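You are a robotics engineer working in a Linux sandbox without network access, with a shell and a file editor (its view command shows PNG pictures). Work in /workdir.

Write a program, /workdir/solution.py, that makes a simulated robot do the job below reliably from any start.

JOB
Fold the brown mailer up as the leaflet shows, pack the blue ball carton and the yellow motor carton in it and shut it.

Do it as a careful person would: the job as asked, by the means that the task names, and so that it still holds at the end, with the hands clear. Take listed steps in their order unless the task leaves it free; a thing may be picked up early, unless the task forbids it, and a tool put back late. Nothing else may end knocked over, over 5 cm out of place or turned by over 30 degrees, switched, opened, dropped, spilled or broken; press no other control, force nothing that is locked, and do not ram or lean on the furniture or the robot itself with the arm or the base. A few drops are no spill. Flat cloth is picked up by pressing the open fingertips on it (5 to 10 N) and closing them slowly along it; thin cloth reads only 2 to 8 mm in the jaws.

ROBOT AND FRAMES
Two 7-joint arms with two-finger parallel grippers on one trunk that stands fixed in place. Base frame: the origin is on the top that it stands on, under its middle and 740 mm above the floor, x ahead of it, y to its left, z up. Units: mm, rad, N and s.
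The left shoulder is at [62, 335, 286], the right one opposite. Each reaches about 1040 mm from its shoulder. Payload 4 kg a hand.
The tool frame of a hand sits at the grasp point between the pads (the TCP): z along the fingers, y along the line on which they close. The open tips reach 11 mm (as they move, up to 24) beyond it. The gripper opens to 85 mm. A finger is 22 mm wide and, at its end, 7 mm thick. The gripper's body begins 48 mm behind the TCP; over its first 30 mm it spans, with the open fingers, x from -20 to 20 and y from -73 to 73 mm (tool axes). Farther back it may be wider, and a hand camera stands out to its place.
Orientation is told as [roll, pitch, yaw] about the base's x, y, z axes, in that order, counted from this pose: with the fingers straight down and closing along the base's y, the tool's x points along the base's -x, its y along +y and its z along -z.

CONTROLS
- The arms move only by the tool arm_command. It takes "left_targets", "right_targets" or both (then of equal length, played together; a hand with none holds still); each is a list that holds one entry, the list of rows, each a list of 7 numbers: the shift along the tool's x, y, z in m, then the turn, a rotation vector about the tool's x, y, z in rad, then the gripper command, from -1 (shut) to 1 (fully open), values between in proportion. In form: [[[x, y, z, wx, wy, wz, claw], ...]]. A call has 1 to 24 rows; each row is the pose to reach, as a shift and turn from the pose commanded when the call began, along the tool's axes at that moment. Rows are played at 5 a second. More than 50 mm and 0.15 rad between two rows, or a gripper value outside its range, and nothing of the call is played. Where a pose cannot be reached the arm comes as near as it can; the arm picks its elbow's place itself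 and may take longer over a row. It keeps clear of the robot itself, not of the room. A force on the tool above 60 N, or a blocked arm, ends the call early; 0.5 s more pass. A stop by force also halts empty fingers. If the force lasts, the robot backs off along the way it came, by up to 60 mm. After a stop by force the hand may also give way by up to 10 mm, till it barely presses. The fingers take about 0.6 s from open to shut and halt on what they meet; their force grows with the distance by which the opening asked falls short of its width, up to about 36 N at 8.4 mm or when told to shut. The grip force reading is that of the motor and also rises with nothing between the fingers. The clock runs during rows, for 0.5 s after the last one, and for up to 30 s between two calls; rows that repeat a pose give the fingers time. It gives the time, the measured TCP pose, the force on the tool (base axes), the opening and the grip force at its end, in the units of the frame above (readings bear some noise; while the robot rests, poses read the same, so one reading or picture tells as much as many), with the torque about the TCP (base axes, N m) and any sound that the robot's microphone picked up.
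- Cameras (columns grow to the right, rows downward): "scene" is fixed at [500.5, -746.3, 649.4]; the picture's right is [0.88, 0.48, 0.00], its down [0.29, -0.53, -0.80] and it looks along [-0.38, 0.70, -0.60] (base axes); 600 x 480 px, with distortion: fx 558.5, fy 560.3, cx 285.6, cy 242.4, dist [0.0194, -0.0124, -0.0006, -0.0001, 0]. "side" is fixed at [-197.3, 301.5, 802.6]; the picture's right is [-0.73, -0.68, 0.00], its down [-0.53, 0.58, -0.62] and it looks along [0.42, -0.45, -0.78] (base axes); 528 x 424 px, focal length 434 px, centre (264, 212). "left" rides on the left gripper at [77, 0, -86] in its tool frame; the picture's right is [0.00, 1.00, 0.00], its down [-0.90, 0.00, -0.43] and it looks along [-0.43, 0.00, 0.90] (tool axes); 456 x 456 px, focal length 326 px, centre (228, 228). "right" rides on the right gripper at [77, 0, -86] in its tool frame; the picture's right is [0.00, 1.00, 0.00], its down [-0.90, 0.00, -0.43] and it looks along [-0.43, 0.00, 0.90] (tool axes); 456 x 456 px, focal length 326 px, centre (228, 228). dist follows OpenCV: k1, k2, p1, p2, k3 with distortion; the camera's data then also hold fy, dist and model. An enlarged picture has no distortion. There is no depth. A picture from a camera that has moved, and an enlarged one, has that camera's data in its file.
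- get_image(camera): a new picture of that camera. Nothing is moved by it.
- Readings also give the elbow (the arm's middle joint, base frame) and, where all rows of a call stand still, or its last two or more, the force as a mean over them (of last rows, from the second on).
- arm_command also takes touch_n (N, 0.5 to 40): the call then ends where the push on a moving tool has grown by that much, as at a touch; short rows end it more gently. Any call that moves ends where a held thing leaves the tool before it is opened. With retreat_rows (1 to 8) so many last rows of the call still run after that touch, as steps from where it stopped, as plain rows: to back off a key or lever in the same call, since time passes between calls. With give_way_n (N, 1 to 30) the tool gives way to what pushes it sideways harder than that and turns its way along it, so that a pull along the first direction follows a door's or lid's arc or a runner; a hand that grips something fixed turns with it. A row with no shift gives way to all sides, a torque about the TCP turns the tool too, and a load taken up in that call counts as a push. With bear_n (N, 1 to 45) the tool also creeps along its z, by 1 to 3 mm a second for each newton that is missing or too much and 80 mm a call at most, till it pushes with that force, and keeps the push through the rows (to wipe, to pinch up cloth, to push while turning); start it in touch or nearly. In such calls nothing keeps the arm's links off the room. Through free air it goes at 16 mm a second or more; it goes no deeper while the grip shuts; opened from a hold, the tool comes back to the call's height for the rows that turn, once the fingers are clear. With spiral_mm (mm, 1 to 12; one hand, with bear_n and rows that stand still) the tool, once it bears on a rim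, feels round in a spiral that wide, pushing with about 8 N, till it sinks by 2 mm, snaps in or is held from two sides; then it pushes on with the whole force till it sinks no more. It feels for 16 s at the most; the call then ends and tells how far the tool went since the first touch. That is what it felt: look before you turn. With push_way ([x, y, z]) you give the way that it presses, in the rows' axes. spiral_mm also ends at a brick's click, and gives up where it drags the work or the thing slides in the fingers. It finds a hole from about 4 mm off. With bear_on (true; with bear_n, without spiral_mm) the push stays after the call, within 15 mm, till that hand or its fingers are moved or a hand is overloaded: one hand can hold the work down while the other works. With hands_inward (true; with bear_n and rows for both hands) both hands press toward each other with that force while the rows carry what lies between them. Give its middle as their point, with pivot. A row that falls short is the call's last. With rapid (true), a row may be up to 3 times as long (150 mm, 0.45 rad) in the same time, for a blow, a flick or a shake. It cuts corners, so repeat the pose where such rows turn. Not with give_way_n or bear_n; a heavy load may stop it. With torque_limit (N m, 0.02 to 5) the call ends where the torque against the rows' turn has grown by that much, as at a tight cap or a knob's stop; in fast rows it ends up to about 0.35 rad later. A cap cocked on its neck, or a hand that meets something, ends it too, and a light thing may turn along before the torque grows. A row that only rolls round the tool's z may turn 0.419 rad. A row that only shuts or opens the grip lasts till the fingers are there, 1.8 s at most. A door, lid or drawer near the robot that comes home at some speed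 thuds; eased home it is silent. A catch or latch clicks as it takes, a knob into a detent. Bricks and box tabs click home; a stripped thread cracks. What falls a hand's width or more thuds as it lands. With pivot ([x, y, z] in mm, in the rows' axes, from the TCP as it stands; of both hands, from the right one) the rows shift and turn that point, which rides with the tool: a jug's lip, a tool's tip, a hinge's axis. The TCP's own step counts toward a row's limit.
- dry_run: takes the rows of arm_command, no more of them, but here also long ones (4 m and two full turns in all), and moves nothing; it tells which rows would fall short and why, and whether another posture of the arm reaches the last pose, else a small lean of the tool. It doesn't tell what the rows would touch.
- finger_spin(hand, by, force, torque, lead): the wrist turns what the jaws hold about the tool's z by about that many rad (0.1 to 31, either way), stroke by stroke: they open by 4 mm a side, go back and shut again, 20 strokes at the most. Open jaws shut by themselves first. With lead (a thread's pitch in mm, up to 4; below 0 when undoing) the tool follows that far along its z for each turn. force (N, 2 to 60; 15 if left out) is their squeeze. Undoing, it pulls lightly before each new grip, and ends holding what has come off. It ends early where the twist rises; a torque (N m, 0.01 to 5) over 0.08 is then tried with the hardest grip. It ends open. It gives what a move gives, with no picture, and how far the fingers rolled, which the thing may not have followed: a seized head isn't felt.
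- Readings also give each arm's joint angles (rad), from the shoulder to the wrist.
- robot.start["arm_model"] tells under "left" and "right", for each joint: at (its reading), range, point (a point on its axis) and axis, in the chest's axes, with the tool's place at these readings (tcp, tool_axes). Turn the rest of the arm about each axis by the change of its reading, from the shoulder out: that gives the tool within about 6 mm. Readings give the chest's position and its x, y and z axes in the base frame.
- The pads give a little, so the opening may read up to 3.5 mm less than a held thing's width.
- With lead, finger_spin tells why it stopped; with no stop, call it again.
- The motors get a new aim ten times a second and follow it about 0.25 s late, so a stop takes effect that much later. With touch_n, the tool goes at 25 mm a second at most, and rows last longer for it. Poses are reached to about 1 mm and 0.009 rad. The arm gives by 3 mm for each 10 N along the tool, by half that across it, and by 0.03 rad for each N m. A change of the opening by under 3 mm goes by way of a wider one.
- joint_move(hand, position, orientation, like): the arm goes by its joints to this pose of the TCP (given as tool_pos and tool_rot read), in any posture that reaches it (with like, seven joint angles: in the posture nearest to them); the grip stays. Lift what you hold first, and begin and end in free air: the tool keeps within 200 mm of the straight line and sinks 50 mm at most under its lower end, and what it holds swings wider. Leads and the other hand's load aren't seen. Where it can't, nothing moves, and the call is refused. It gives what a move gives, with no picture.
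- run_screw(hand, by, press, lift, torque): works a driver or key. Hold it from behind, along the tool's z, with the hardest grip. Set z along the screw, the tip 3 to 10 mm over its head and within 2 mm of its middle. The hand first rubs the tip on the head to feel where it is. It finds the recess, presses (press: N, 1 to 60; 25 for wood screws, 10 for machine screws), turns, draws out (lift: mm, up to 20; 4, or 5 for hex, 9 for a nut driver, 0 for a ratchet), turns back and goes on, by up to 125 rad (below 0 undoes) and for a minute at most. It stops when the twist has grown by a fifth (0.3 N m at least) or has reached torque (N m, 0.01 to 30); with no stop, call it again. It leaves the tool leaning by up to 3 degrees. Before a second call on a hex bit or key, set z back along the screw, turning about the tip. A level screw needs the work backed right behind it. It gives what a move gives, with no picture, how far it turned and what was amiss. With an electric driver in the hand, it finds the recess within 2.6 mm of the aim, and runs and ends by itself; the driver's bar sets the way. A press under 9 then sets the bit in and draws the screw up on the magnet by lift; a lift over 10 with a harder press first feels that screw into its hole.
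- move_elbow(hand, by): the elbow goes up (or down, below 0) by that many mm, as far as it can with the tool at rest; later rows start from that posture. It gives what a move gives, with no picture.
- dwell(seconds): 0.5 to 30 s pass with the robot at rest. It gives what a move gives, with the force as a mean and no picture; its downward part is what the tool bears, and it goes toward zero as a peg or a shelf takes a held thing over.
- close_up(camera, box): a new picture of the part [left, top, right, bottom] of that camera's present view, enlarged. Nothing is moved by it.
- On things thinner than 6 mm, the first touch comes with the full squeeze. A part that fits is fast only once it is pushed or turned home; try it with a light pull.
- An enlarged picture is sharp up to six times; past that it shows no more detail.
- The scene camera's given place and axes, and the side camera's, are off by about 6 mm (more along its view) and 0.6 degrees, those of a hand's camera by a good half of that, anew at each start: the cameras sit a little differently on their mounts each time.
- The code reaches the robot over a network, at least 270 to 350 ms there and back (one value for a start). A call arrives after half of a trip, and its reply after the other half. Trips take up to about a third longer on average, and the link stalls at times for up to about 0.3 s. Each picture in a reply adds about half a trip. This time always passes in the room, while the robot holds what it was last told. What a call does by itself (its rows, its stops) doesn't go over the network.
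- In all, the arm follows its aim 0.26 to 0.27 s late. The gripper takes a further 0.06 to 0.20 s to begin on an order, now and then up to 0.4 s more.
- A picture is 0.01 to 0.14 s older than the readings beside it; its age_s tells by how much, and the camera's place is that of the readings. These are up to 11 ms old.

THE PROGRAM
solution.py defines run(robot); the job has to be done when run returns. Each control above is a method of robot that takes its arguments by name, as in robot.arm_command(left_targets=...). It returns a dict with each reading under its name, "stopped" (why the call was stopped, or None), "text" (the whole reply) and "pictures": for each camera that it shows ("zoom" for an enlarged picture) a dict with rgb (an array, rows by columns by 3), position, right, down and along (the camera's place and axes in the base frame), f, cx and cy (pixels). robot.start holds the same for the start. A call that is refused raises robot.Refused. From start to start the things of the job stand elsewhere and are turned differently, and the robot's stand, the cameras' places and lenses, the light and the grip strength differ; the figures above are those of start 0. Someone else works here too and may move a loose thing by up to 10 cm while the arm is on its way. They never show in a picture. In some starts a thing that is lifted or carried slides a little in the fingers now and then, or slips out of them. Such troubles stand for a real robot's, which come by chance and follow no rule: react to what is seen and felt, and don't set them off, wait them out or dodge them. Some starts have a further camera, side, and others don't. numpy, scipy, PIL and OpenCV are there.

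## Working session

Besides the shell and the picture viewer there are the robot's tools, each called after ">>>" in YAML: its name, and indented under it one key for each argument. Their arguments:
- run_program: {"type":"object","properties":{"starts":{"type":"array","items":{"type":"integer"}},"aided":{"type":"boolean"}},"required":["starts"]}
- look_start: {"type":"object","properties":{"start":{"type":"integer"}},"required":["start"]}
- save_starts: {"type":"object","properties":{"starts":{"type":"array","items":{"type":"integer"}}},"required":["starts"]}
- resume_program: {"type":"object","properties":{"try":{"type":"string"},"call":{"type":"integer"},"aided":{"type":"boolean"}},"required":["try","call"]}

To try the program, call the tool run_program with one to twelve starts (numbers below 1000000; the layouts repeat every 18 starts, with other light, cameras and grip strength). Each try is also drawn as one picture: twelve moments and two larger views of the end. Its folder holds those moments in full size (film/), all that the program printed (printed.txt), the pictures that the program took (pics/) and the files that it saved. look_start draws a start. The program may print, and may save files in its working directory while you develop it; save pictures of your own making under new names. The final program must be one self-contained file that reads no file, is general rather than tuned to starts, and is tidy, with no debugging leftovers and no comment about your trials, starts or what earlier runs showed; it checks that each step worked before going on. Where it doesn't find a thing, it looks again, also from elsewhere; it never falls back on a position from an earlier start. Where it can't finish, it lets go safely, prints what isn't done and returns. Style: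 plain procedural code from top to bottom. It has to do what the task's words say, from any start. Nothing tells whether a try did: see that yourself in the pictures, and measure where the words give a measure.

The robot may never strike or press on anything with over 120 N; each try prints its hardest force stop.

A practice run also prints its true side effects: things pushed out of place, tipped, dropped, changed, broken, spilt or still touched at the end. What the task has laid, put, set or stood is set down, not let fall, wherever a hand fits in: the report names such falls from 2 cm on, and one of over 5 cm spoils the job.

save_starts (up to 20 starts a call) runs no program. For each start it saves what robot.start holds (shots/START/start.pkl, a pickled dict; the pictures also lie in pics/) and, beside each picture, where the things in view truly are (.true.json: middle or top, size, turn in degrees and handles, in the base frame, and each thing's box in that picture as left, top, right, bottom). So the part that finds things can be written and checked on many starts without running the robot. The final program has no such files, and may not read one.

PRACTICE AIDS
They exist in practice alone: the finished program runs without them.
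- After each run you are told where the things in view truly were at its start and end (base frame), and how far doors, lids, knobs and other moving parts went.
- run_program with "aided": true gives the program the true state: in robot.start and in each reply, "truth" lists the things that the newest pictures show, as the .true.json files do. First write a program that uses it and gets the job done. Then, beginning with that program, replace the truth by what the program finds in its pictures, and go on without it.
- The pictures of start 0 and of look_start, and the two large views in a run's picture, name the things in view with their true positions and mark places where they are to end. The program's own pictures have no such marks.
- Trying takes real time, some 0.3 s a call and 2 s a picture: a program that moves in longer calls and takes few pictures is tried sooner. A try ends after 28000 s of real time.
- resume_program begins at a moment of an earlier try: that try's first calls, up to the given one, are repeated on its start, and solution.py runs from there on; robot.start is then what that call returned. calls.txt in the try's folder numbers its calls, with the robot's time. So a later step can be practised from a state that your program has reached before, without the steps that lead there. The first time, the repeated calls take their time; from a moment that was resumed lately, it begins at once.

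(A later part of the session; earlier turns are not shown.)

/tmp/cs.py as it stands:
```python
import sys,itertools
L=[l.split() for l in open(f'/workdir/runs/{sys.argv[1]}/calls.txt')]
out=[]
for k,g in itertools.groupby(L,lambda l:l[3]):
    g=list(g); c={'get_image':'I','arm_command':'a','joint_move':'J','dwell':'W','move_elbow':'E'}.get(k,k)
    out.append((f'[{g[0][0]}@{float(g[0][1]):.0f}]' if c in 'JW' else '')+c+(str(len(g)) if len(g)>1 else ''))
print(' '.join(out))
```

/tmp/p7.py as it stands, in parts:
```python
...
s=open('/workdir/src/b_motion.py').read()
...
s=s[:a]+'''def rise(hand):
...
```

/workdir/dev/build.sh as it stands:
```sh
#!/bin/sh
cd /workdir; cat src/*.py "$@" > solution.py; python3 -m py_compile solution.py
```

View /workdir/runs/071_start1062/film.png

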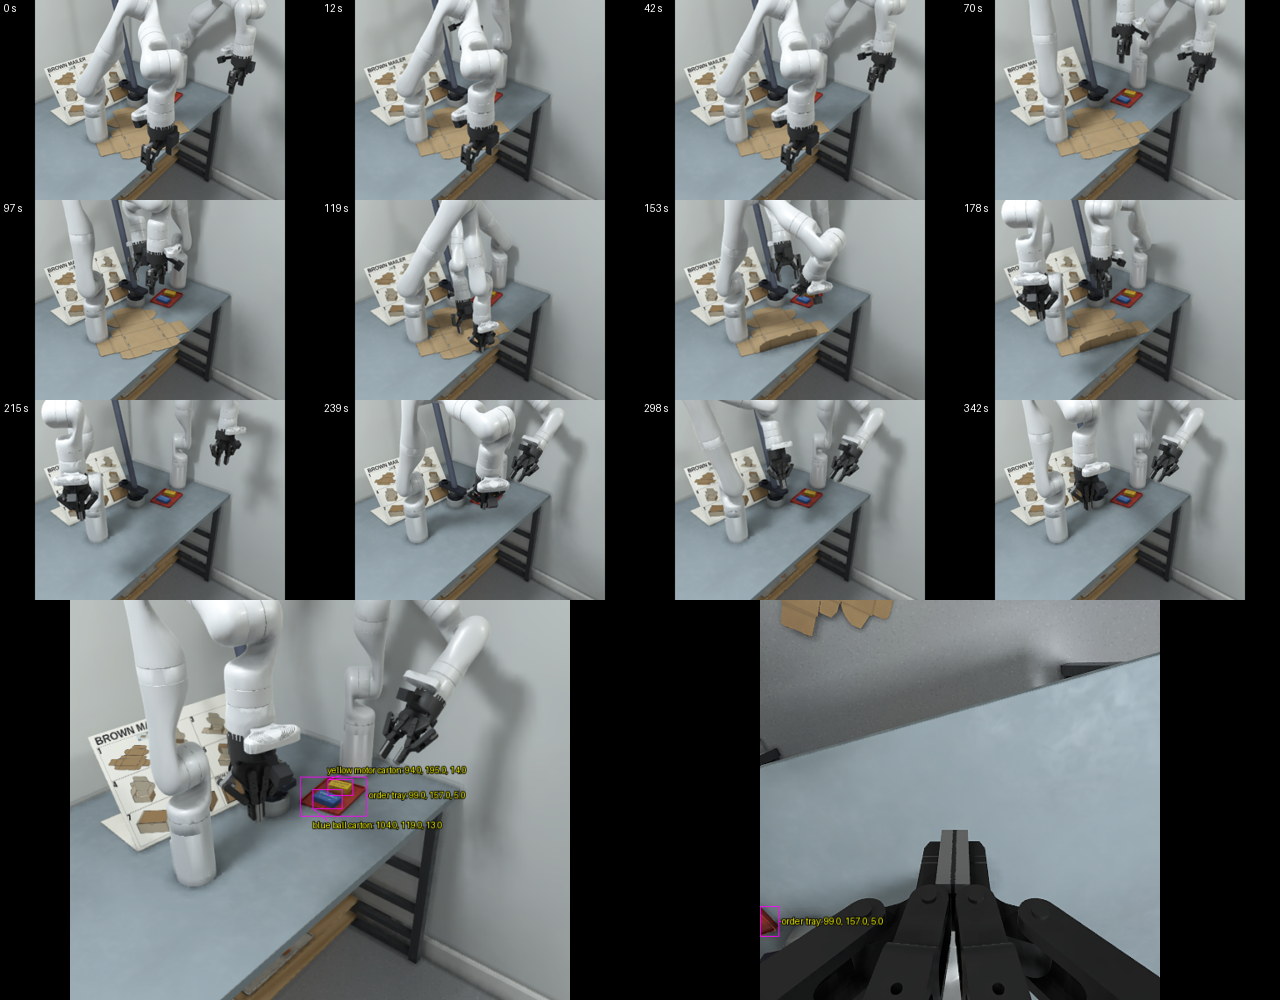

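View /workdir/runs/071_start1070/film.png

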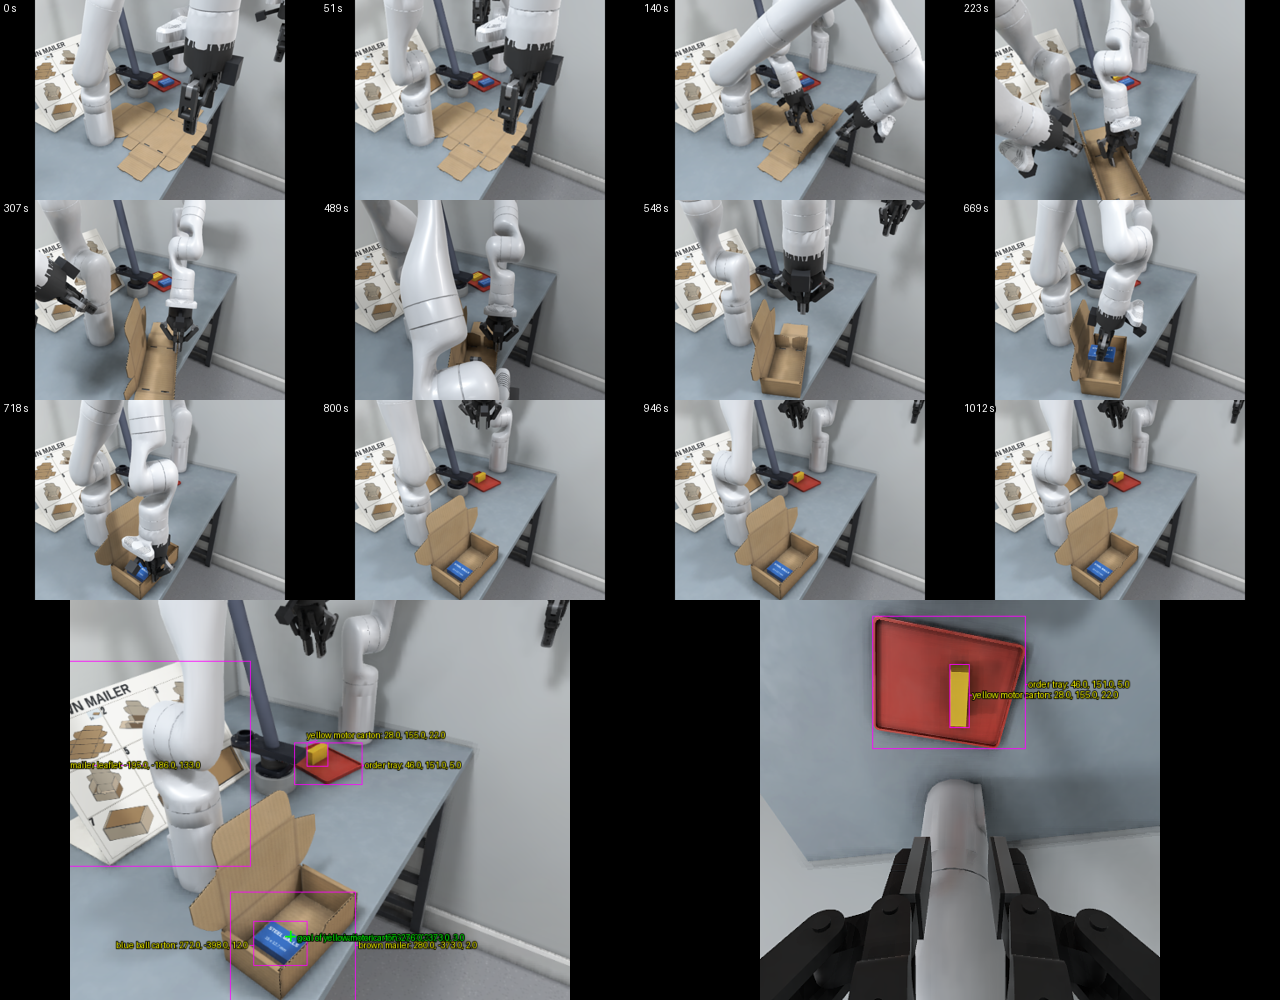

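```bash
cd /workdir; sed -n 64,90p runs/071_start1062/calls.txt | tr '\n' ';'; echo; sed -n 319,334p runs/071_start1070/calls.txt | tr '\n' ';'; python3 - <<'E'
from PIL import Image, ImageDraw
W,H=400,340
items=[('071_start1070',n) for n in ('306_left','311_right','331_scene','338_right','357_right','364_scene','368_right','372_right')]+[('071_start1062',n) for n in ('086_scene','087_side','088_left','089_right')]
im=Image.new('RGB',(W*4,H*3))
for i,(d,n) in enumerate(items):
    a=Image.open(f'runs/{d}/pics/{n}.png').convert('RGB'); a.thumbnail((W,H))
    ImageDraw.Draw(a).text((4,4),d[-4:]+' '+n,fill=(255,0,0))
    im.paste(a,(i%4*W,i//4*H))
im.save('/tmp/s.png')
E
cat dev/three.py; sh dev/build.sh dev/aid.py dev/three.py; tail -3 solution.py
```

```text
64 154.9 s get_image;65 164.1 s joint_move;66 177.6 s joint_move;67 177.9 s get_image;68 178.3 s get_image;69 178.8 s get_image;70 179.3 s get_image;71 181.8 s arm_command;72 184.5 s arm_command;73 186.8 s arm_command;74 188.9 s arm_command;75 191.0 s arm_command;76 193.0 s arm_command;77 194.7 s move_elbow;78 196.7 s arm_command;79 198.5 s move_elbow;80 200.6 s arm_command;81 201.9 s move_elbow;82 203.3 s arm_command;83 205.5 s arm_command;84 207.4 s arm_command;85 209.4 s arm_command;86 215.2 s joint_move;87 215.6 s get_image;88 216.1 s get_image;89 216.5 s get_image;90 226.6 s joint_move;
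319 721.9 s arm_command;320 723.8 s arm_command;321 728.3 s joint_move;322 732.7 s joint_move;323 744.9 s joint_move;324 747.0 s arm_command;325 747.3 s get_image;326 749.3 s arm_command;327 751.8 s arm_command;328 753.8 s arm_command;329 755.7 s arm_command;330 757.7 s arm_command;331 758.0 s get_image;332 758.5 s get_image;333 767.6 s joint_move;334 776.0 s joint_move;JOB = JOB[:3]
    log(f'  search {kind} look{_N[2]:03}', len(views), r and f'{r.place} {r.good}/{r.count} doubt {r.doubt:.1f}', t and (t['centre'], t['yaw'], t['tilt']))
    return r
JOB = JOB[:3]
```

View /tmp/s.png

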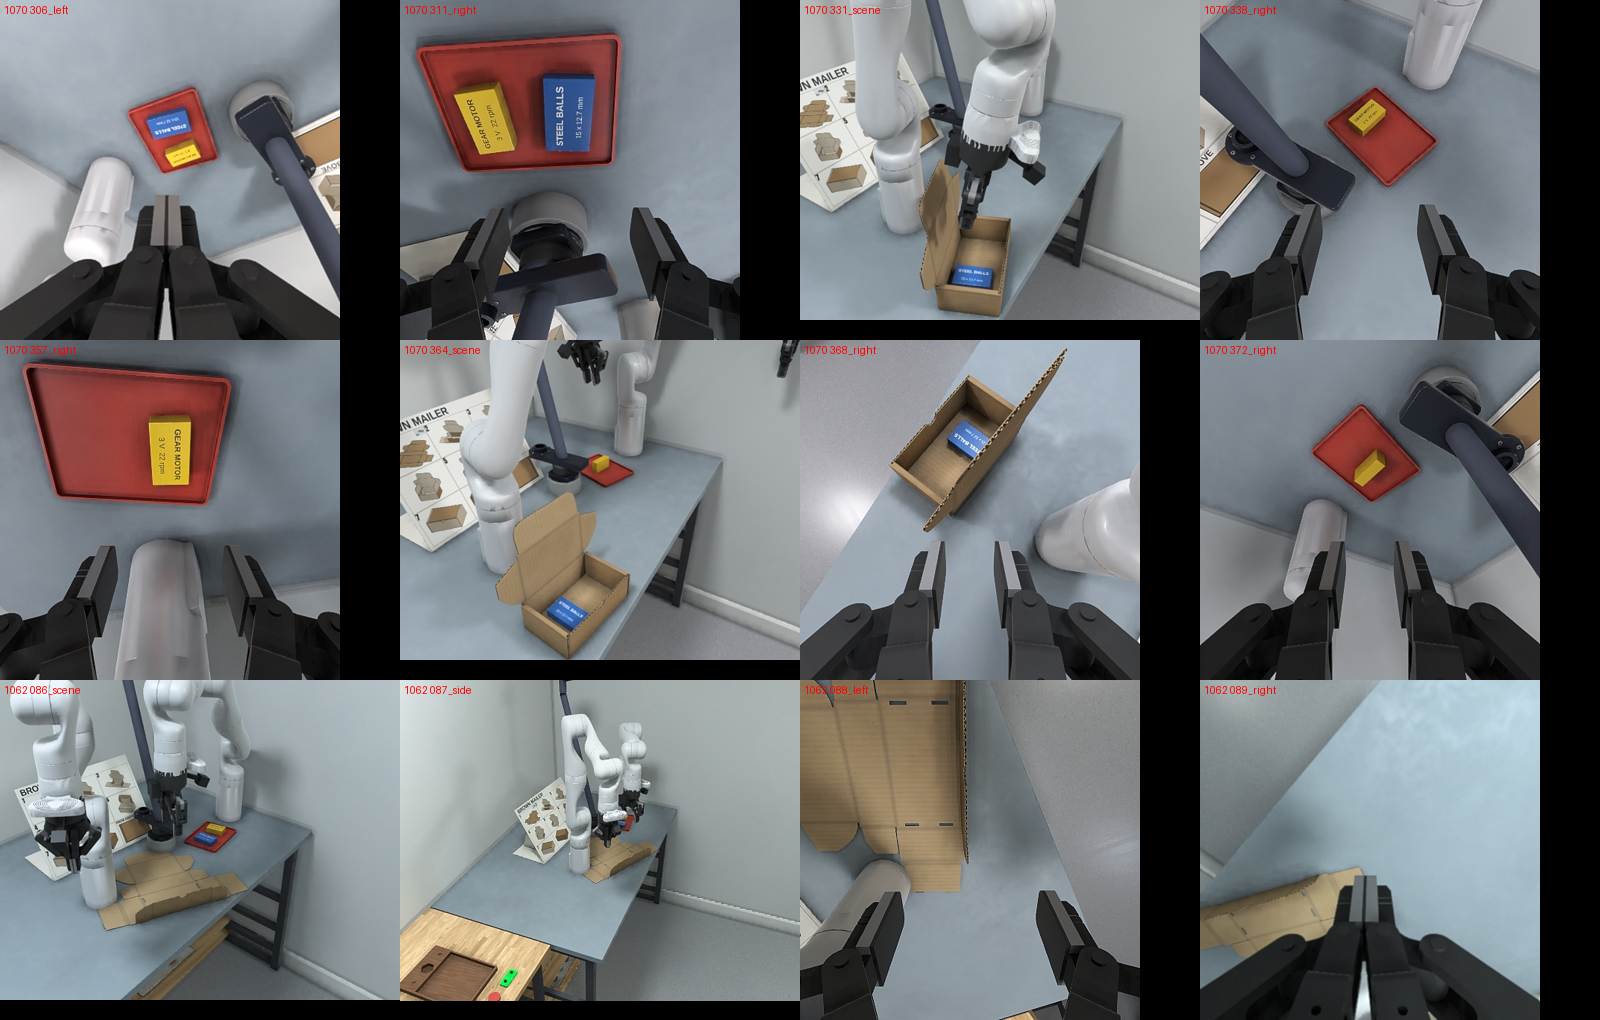

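>>> run_program:
  starts: [1062]
  aided: true

```text
start 1062: the program ran to its end; ended at 298 s after 125 calls; force stops 0; side effects: none; picture: runs/072_start1062/film.png
truly, at the start (base frame, mm): brown mailer middle [229.0, -193.0, 2.0], turned 63.0 degrees; blue ball carton middle [104.0, 119.0, 13.0], turned 3.0 degrees; brown mailer inside top [225.0, -191.0, 3.0], turned 63.0 degrees; yellow motor carton middle [94.0, 195.0, 14.0], turned 12.0 degrees; brown mailer right inner wall middle [316.0, -23.0, 2.0], turned to -0.0 degrees (shut 90.0, open 0.0); brown mailer right front ear middle [355.0, -130.0, 2.0], turned to -0.0 degrees (shut 90.0, open 0.0); brown mailer right outer wall middle [286.0, -83.0, 2.0], turned to 0.0 degrees (shut 90.0, open 0.0); brown mailer left front ear middle [251.0, -332.0, 2.0], turned to -0.0 degrees (shut 90.0, open 0.0); brown mailer front wall middle [304.0, -232.0, 2.0], turned to -0.0 degrees (shut 90.0, open 0.0); brown mailer right back ear middle [207.0, -54.0, 2.0], turned to 0.0 degrees (shut 90.0, open 0.0)
truly, at the end (base frame, mm): brown mailer middle [322.0, -159.0, 2.0], turned -176.0 degrees; blue ball carton middle [104.0, 119.0, 13.0], turned 3.0 degrees; brown mailer inside top [322.0, -163.0, 3.0], turned -176.0 degrees; yellow motor carton middle [94.0, 195.0, 14.0], turned 12.0 degrees; brown mailer tuck flap middle [325.0, -209.0, 194.0], turned to -8.6 degrees (shut 90.0, open 0.0); brown mailer lid middle [325.0, -208.0, 115.0], turned to -0.3 degrees (shut 90.0, open 0.0); brown mailer left lid wing middle [429.0, -202.0, 115.0], turned to 0.1 degrees (shut 90.0, open 0.0); brown mailer right lid wing middle [220.0, -215.0, 115.0], turned to 0.1 degrees (shut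 90.0, open 0.0); brown mailer back wall middle [325.0, -212.0, 32.0], turned to 92.6 degrees (shut 90.0, open 0.0); brown mailer left back ear middle [436.0, -216.0, 31.0], turned to -28.6 degrees (shut 90.0, open 0.0); brown mailer right back ear middle [215.0, -230.0, 31.0], turned to -28.6 degrees (shut 90.0, open 0.0); order tray middle [99.0, 157.0, 5.0], turned 7.0 degrees; brown mailer front wall middle [317.0, -94.0, 29.0], turned to 67.2 degrees (shut 90.0, open 0.0); brown mailer left front ear middle [431.0, -87.0, 28.0], turned to -0.8 degrees (shut 90.0, open 0.0); brown mailer right front ear middle [204.0, -101.0, 28.0], turned to -0.9 degrees (shut 90.0, open 0.0); brown mailer left outer wall middle [445.0, -151.0, 1.0], turned to -1.5 degrees (shut 90.0, open 0.0)
truly, parts that move: brown mailer right inner wall turns from 90 (shut) to 0 (open) degrees: -0 at the start, -0 to 6.2 on the way, 1 at the end; brown mailer right front ear turns from 90 (shut) to 0 (open) degrees: -0 at the start, -14.4 to -0 on the way, -0.9 at the end; brown mailer right outer wall turns from 90 (shut) to 0 (open) degrees: 0 at the start, -0.2 to 2.6 on the way, -0.1 at the end; brown mailer left front ear turns from 90 (shut) to 0 (open) degrees: -0 at the start, -14.4 to -0 on the way, -0.8 at the end; brown mailer front wall turns from 90 (shut) to 0 (open) degrees: -0 at the start, -0 to 141.8 on the way, 67.2 at the end; brown mailer right back ear turns from 90 (shut) to 0 (open) degrees: 0 at the start, -60.7 to 1.4 on the way, -28.6 at the end; brown mailer back wall turns from 90 (shut) to 0 (open) degrees: -0 at the start, -0.8 to 157.5 on the way, 92.6 at the end; brown mailer right lid wing turns from 90 (shut) to 0 (open) degrees: 0 at the start, 0 to 0.8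 on the way, 0.1 at the end
#36 t77 survey; #64 t149 raise_front; #123 t284 raise_back; The mailer is folded, packed and shut.
```

```bash
cd /workdir; cp /tmp/solution_071.py solution.py; d=$(ls -d runs/07*_start1062 | tail -1); echo $d; grep -n "room\|choose" $d/log.txt | cut -c1-260; awk '/== raise_front/{f=1} f' $d/log.txt | head -32 | cut -c1-300
```

```text
runs/072_start1062
19:  room [(-1, 380), (89, 437), (179, 419), (-91, 821)] 3 [(270.0, array([-65., 283.,  47., 401.])), (25, array([170., 260., -20., -70.]))] (array([-1.1,  0.7, -0.2]), {})
24:  choose 1 0.7s [ 227.9 -192.3   62.8] side 1 margin 45 score 35 {'hold': 'left', 'work': 'right'} {'hold': (0, 1), 'work': 0} {'hold': 0.0, 'work': 0.0}
48:  choose 1 1.2s [ 227.6 -191.9   63. ] side -1 margin -102 score -3531 {'work': 'right', 'hold_side': 'left', 'hold': 'left'} {'work': 25, 'hold_side': (30, 0), 'hold': (48, 24, 1)} {'work': 0.0, 'hold_side': 0.0, 'hold': 0.0}
49:  choose 2889 3.7s [ 317.6 -161.9  183. ] side -1 margin 35 score 20 {'work': 'right', 'hold_side': 'left', 'hold': 'left'} {'work': 25, 'hold_side': (0, 0), 'hold': (-30, 0, 1)} {'work': 0.0, 'hold_side': 20.0, 'hold': 0.0}
== raise_front rt=158 front=82 @229,-193,63
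  choose 1 1.2s [ 227.6 -191.9   63. ] side -1 margin -102 score -3531 {'work': 'right', 'hold_side': 'left', 'hold': 'left'} {'work': 25, 'hold_side': (30, 0), 'hold': (48, 24, 1)} {'work': 0.0, 'hold_side': 0.0, 'hold': 0.0}
  choose 2889 3.7s [ 317.6 -161.9  183. ] side -1 margin 35 score 20 {'work': 'right', 'hold_side': 'left', 'hold': 'left'} {'work': 25, 'hold_side': (0, 0), 'hold': (-30, 0, 1)} {'work': 0.0, 'hold_side': 20.0, 'hold': 0.0}
#65 172/160 joint park>travel>swing_to r tip[-292 -199  316] F[-0.2  0.6 -0.7] w0.2 q[-0.7 -0.   0.1  1.8  0.   1.4 -0. ] front=82 @229,-193,63  
#66 186/174 joint take_hold>approach>swing_to l tip[-30 -69 283] F[0.8 0.1 0. ] w69.7 q[ 1.2  0.8  0.   0.7 -0.   1.7 -2.3] front=82 @229,-193,63  
  look004 ['sc', 'si', 'le', 'ri'] 351/361 doubt 0.6 0.2s [-1.1  0.7  0.2] {}
#71 192/178 arm_c slide>take_hold>approach l tip[-32 -67  83] F[ 0.   0.1 -0.1] w64.3 q[ 1.2  0.9  0.   1.1 -0.   1.1 -2.3] front=82 @229,-193,63  
#72 195/181 arm_c arrange_folded>slide>take_hold l tip[-28 -68  33] F[-0.4  0.1 -0.4] w64.3 q[ 1.2  1.   0.   1.1 -0.   1.  -2.3] front=82 @229,-193,63  
#73 199/183 arm_c arrange_folded>slide>take_hold l tip[-29 -53  27] F[ 0.3 -0.8  0.1] w2.8 q[ 1.2  1.   0.   1.2 -0.   1.  -2.3] front=90 @227,-192,63  
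#74 206/185 arm_c arrange_folded>slide>lead l tip[-31 -71  28] F[-0.  -0.8  0.7] w2.8 q[ 1.1  1.  -0.2  1.1  0.2  1.1 -1.6] front=90 @287,-192,18  
#75 212/187 arm_c arrange_folded>slide>lead l tip[-25 -23  29] F[-0.4 -0.2 -0.2] w2.8 q[ 1.1  0.9 -0.4  1.3  0.4  1.  -1. ] front=89 @287,-190,-27 tilt1  
#76 218/189 arm_c arrange_folded>slide>lead l tip[11  6 28] F[ 0.4  0.2 -1.2] w2.8 q[ 1.   0.9 -0.5  1.5  0.5  0.9 -0.4] front=89 @288,-190,-72  
#77 222/191 move_ arrange_folded>slide>lead l tip[11  6 28] F[-0.1  1.2 -0.2] w2.8 q[ 1.1  0.8 -0.3  1.5  0.3  0.8 -0.2] front=90 @287,-190,-72  ['left hand out of reach, approached as far as the arm can: row 1']
#78 228/193 arm_c arrange_folded>slide>lead l tip[58  1 29] F[ 0.7  0.1 -0.2] w2.8 q[ 0.9  0.8 -0.5  1.6  0.5  0.8  0.5] front=90 @289,-190,-117  
#79 232/195 move_ arrange_folded>slide>lead l tip[58  1 29] F[ 0.4 -0.4  0.1] w2.8 q[ 1.1  0.8 -0.2  1.6  0.2  0.8  0.7] front=90 @289,-190,-117  ['left hand out of reach, approached as far as the arm can: row 1']
#80 239/197 arm_c arrange_folded>slide>lead l tip[ 97 -40  29] F[-1.2 -0.6 -0.1] w2.8 q[ 0.8  0.8 -0.4  1.6  0.4  0.8  1.4] front=90 @298,-184,-162 tilt1  
#81 242/198 move_ arrange_folded>slide>lead l tip[ 97 -40  29] F[-0.2  0.1 -0.5] w2.8 q[ 0.9  0.8 -0.3  1.6  0.3  0.8  1.5] front=90 @298,-184,-162 tilt1  ['left hand out of reach, approached as far as the arm can: row 1']
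#82 245/200 arm_c arrange_folded>slide>lead l tip[130 -65  28] F[-0.2 -0.5  1.3] w2.8 q[ 0.8  0.8 -0.4  1.6  0.4  0.8  1.8] front=90 @319,-161,-177  
#83 250/201 move_ arrange_folded>slide>lead l tip[130 -65  28] F[ 0.4 -0.7  0.5] w2.8 q[ 0.9  0.8 -0.2  1.6  0.2  0.8  1.9] front=90 @319,-161,-177  ['left hand out of reach, approached as far as the arm can: row 1']
  look005 ['sc', 'si', 'ri'] 365/377 doubt 0.8 0.1s [-0.7 -0.2 -0.1] {}
#87 261/205 arm_c raise_back>lift_lid l tip[ -8 -61  79] F[-1.4  0.2  2.1] w3.1 q[1.6 0.6 0.4 2.1 0.4 0.2 1.5] front=77 +o=3 +t=9 +i=6 @304,-161,-179 tilt18  
#88 268/208 joint enter>approach>swing_to r tip[-25 313 281] F[-0.1  0.4  0.4] w0.2 q[-0.7  0.5  0.   1.4 -0.3  1.9 -0.4] front=77 +o=3 +t=9 +i=6 @304,-160,-179 tilt17  
#89 275/210 arm_c lift_lid>enter>approach r tip[-27 313  21] F[-0.3 -0.3 -0.5] w0.2 q[-0.7  0.9  0.   1.6 -0.3  1.2 -0.2] front=77 +o=2 +t=9 +i=6 @304,-160,-179 tilt17  
#90 279/212 arm_c raise_back>lift_lid r tip[-25 262   8] F[-0.7  0.4  0.1] w0.2 q[-0.6  0.9  0.   1.7 -0.3  1.1 -0.2] front=77 +o=2 +t=9 +i=6 @304,-160,-179 tilt17  
#91 290/216 arm_c raise_back>lift_lid l tip[-31 -39  13] F[0.  0.2 0.9] w49.9 q[ 0.9  0.9 -0.2  1.5  0.2  0.8  1.9] front=89 back=3 lid=2 +t=9 +i=6 @320,-158,-177 tilt4  
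#92 293/218 arm_c lift_lid>bear_down>touch_card l tip[-31 -38  10] F[-0.3  0.1  0. ] w49.9 q[ 0.9  0.9 -0.2  1.5  0.2  0.8  1.9] front=91 back=3 lid=2 +t=9 +i=6 @320,-158,-177 tilt4 stopped in row 4 (left hand): the force on the tool changed by as much as was asked; the c 
#93 296/219 arm_c lift_lid>bear_down>press l tip[-31 -33   1] F[ 0.4  0.7 10.8] w51.8 q[ 0.9  0.9 -0.2  1.5  0.2  0.8  1.9] front=94 back=6 lid=5 +t=9 +i=6 @320,-158,-177  
#94 304/225 arm_c raise_back>lift_lid r tip[ -3 104 164] F[0.2 1.8 1.1] w0.2 q[-0.4  0.4 -0.1  2.  -0.4  1.2 -0.5] front=95 back=70 lid=9 flap=2 +t=9 +i=6 @320,-158,-177  
#95 308/228 arm_c raise_back>lift_lid r tip[ 17  47 113] F[0.1 1.5 0.3] w0.2 q[-0.3  0.5 -0.1  2.2 -0.6  1.  -0.5] front=95 back=94 lid=6 +t=9 +i=6 @320,-158,-177  
#96 312/232 dwell raise_back>lift_lid>wait front=95 back=94 lid=6 +t=9 +i=6 @320,-158,-177  
#97 317/235 arm_c raise_back>lift_lid r tip[-23 200 117] F[-0.4 -0.3  0.9] w0.2 q[-0.5  0.6 -0.   1.8 -0.4  1.3 -0.4] front=95 back=47 +t=9 +i=6 @320,-158,-177  
#98 319/236 arm_c lift_lid>let_go>set_grip l tip[-31 -37   1] F[-0.2 -0.4  3.6] w82.7 q[ 0.9  0.9 -0.2  1.5  0.3  0.8  1.9] front=82 back=46 +t=9 +i=6 @321,-162,-178  
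```

```bash
cd /workdir; cp -r src /tmp/src_071; grep -h "left the tool" runs/*/log.txt | awk '{print $4}' | sort | uniq -c; grep -h "slide>lead" runs/0[5-7]*/log.txt | grep -o " w[0-9.]* " | sort | uniq -c | sort -k2 | head -12; grep -n "CARTONS\|SHAPES" src/*.py; grep -n -A16 "^def view_of\|^def take_view\|^def balance" src/d1_views.py | head -70; cat runs/071_start1070/pics/372_right.json; python3 /tmp/cs.py 071_start1069 | cut -c1-2600
```

```text
      3 
      1 carry>lead>lead
      2 left
     12 lift_lid>let_go
      1 look>go_and_see>swing_to
      2 move_carton>carry>lead
      1 pack>move_carton>pick_up
      3 pos
    107 raise_front>let_go
      2 right
     33 roll_side
     29 roll_side>lock_side
      1 roll_side>lock_side>lock_side
      9 shut_lid
      1  w0.1 
      9  w2.5 
     33  w2.6 
     73  w2.7 
     67  w2.8 
     42  w2.9 
     36  w3.0 
      9  w3.1 
      6  w3.2 
      3  w3.3 
      1  w3.4 
      1  w3.5 
src/a_base.py:27:CARTONS = {'blue': (72.0, 44.0, 17.0), 'yellow': (62.0, 36.0, 20.0)}
src/d2_fit.py:25:SHAPES = {'mailer': {name: make_solid(panel[3], CARD) for name, panel in PANELS.items()},
src/d2_fit.py:26:          **{name: block_solid(*size) for name, size in CARTONS.items()}}
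src/d2_fit.py:33:    return [(SHAPES[kind][name], M @ R, origin + M @ t) for name, (R, t) in parts.items()]
src/d3_look.py:106:    S.cartons = {name: found.place for name in CARTONS for found in [search(views, name)] if found}
src/g_pack.py:11:    _, wide, high = CARTONS[name]
src/g_pack.py:55:    if abs(width(hand) - CARTONS[name][1] + 1.5) > 5:
src/g_pack.py:61:    hand, grip, wide = pick.hand, carton_grip(name, *pick.lean), CARTONS[name][1]
src/g_pack.py:82:        middles, radius = places * vec(1, 1, 0), np.hypot(*CARTONS[name][:2]) / 2
src/g_pack.py:108:    rest = opened(S.aim[hand], CARTONS[name][1] + 7)
src/g_pack.py:122:        if S.carrier and width(pick.hand) > CARTONS[name][1] - 7:
36:def view_of(name, picture):
37-    """A picture with its camera's data and the balls that hide things from it."""
38-    balls = [FIXTURES]
39-    for hand in HANDS:
40-        arm, fingers = arm_balls(hand)
41-        balls += [arm[:16] if hand == name else arm, fingers]
42-    return SimpleNamespace(
43-        name=name, rgb=picture['rgb'], tint=tint_of(picture['rgb']) - S.casts[name],
44-        eye=np.array(picture['position'], float),
45-        R=np.column_stack([picture['right'], picture['down'], picture['along']]),
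46-        focal=vec(picture['f'], picture.get('fy', picture['f'])), centre=vec(picture['cx'], picture['cy']),
47-        dist=np.array(picture.get('dist', np.zeros(5)), float), balls=np.vstack(balls))
48-
49-
50:def balance(views):
51-    """Takes one camera's colour cast out of its pictures, so that their coolest greys have no tint."""
52-    tints = np.vstack([cv2.blur(view.tint, (7, 7))[(view.rgb.min(-1) > 45) & (view.rgb.max(-1) < BURNT)][::9]
53-                       for view in views])
54-    cast = np.median(tints[np.argsort(tints.sum(-1))[len(tints) // 10:len(tints) // 3]], 0)
55-    S.casts[views[0].name] += cast
56-    for view in views:
57-        view.tint -= cast
58-
59-
60:def take_view(name):
61-    return view_of(name, call('get_image', camera=name)['pictures'][name])
62-
63-
64-def pixels(view, points, mount=None):
65-    """Where points appear in a picture. A mount holds the errors of a camera's seat and of its arm's readings."""
66-    shift, turn, offset = np.split(S.mounts[view.name] if mount is None else mount, (3, 6))
67-    ahead = (points + vec(*offset, 0) - view.eye) @ (view.R @ rot(turn, length(turn))) + shift
68-    xy = ahead[..., :2] / np.maximum(ahead[..., 2:], 1)
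69-    r2, (k1, k2, p1, p2, k3) = np.minimum(dot(xy, xy), 1.5)[..., None], view.dist
70-    xy = xy * (1 + r2 * (k1 + r2 * (k2 + r2 * k3)) + 2 * (xy @ vec(p2, p1))[..., None]) + r2 * vec(p2, p1)
71-    return xy * view.focal + view.centre - 0.5
72-
73-
74-def framed(view, at):
75-    return ((at > 1) & (at < vec(*view.rgb.shape[1::-1]) - 2)).all(-1)
76-
{"position": [168.9, -71.5, 400.5], "right": [-0.8663, -0.4996, -0.0009], "down": [-0.357, 0.618, 0.7005], "along": [-0.3494, 0.607, -0.7137], "f": 326.5, "cx": 228.0, "cy": 228.0, "age_s": 0.053}I4 [5@6]J a I a I a I a I a I a I3 [20@39]J2 a I a I a I a I a I a I3 [36@88]J2 I3 a5 [46@104]J a6 [53@131]W a5 I4 [63@153]J2 I4 a6 E I3 a3 [82@185]J I4 a4 [91@200]J a8 [100@226]W a4 I4 [109@243]J a10 [120@273]W a4 I4 [129@291]J2 I4 a4 I3 [142@313]J a3 [146@325]W a3 [150@337]W a2 I3 a3 [159@354]J2 I4 a5 E a E I3 [176@387]J a3 [180@400]W a3 [184@411]W a2 I3 a2 I3 [195@428]J a6 [202@445]J a5 I3 a15 I3 [229@513]J a2 E a2 I3 a3 [241@539]J I4 a3 [249@552]J a5 I4 a14 I4 a3 I2 [282@615]J I [284@623]J a I a4 [291@639]J a4 E a E a E a2 E a7 E a E a E a E a6 I6 [330@716]J I4 a4 I4 a3 [346@736]J a I a4 [353@755]J a6 E a7 I3 [371@792]J I5 [377@810]J I4 a4 I4 a3 [393@829]J a I a4 [400@846]J a5 E a2 E a10 I6 [426@899]J I4 a4 I4 a3 [442@918]J a I a4 [449@936]J a3 E a E a2 E a E I3 a4 I6 a [475@976]J I [477@983]J a I a7 E a2 E a2 I3 a4 I3 a [504@1032]J2 I4 a4 I3 a3 [520@1058]J2 I3 a3 [528@1074]J a4 [533@1090]W a5 I4 [543@1106]J2 I4 a5 E a I3 a3 [562@1135]J2 I4 a3 [571@1154]J a4 [576@1170]W a5 I4 [586@1189]J2 I4 a6 E a I3 a3 [606@1223]J I4 a3 [614@1233]J a4 [619@1250]W a3 [623@1259]J a15 [639@1289]W a5 I4 [649@1303]J2
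```

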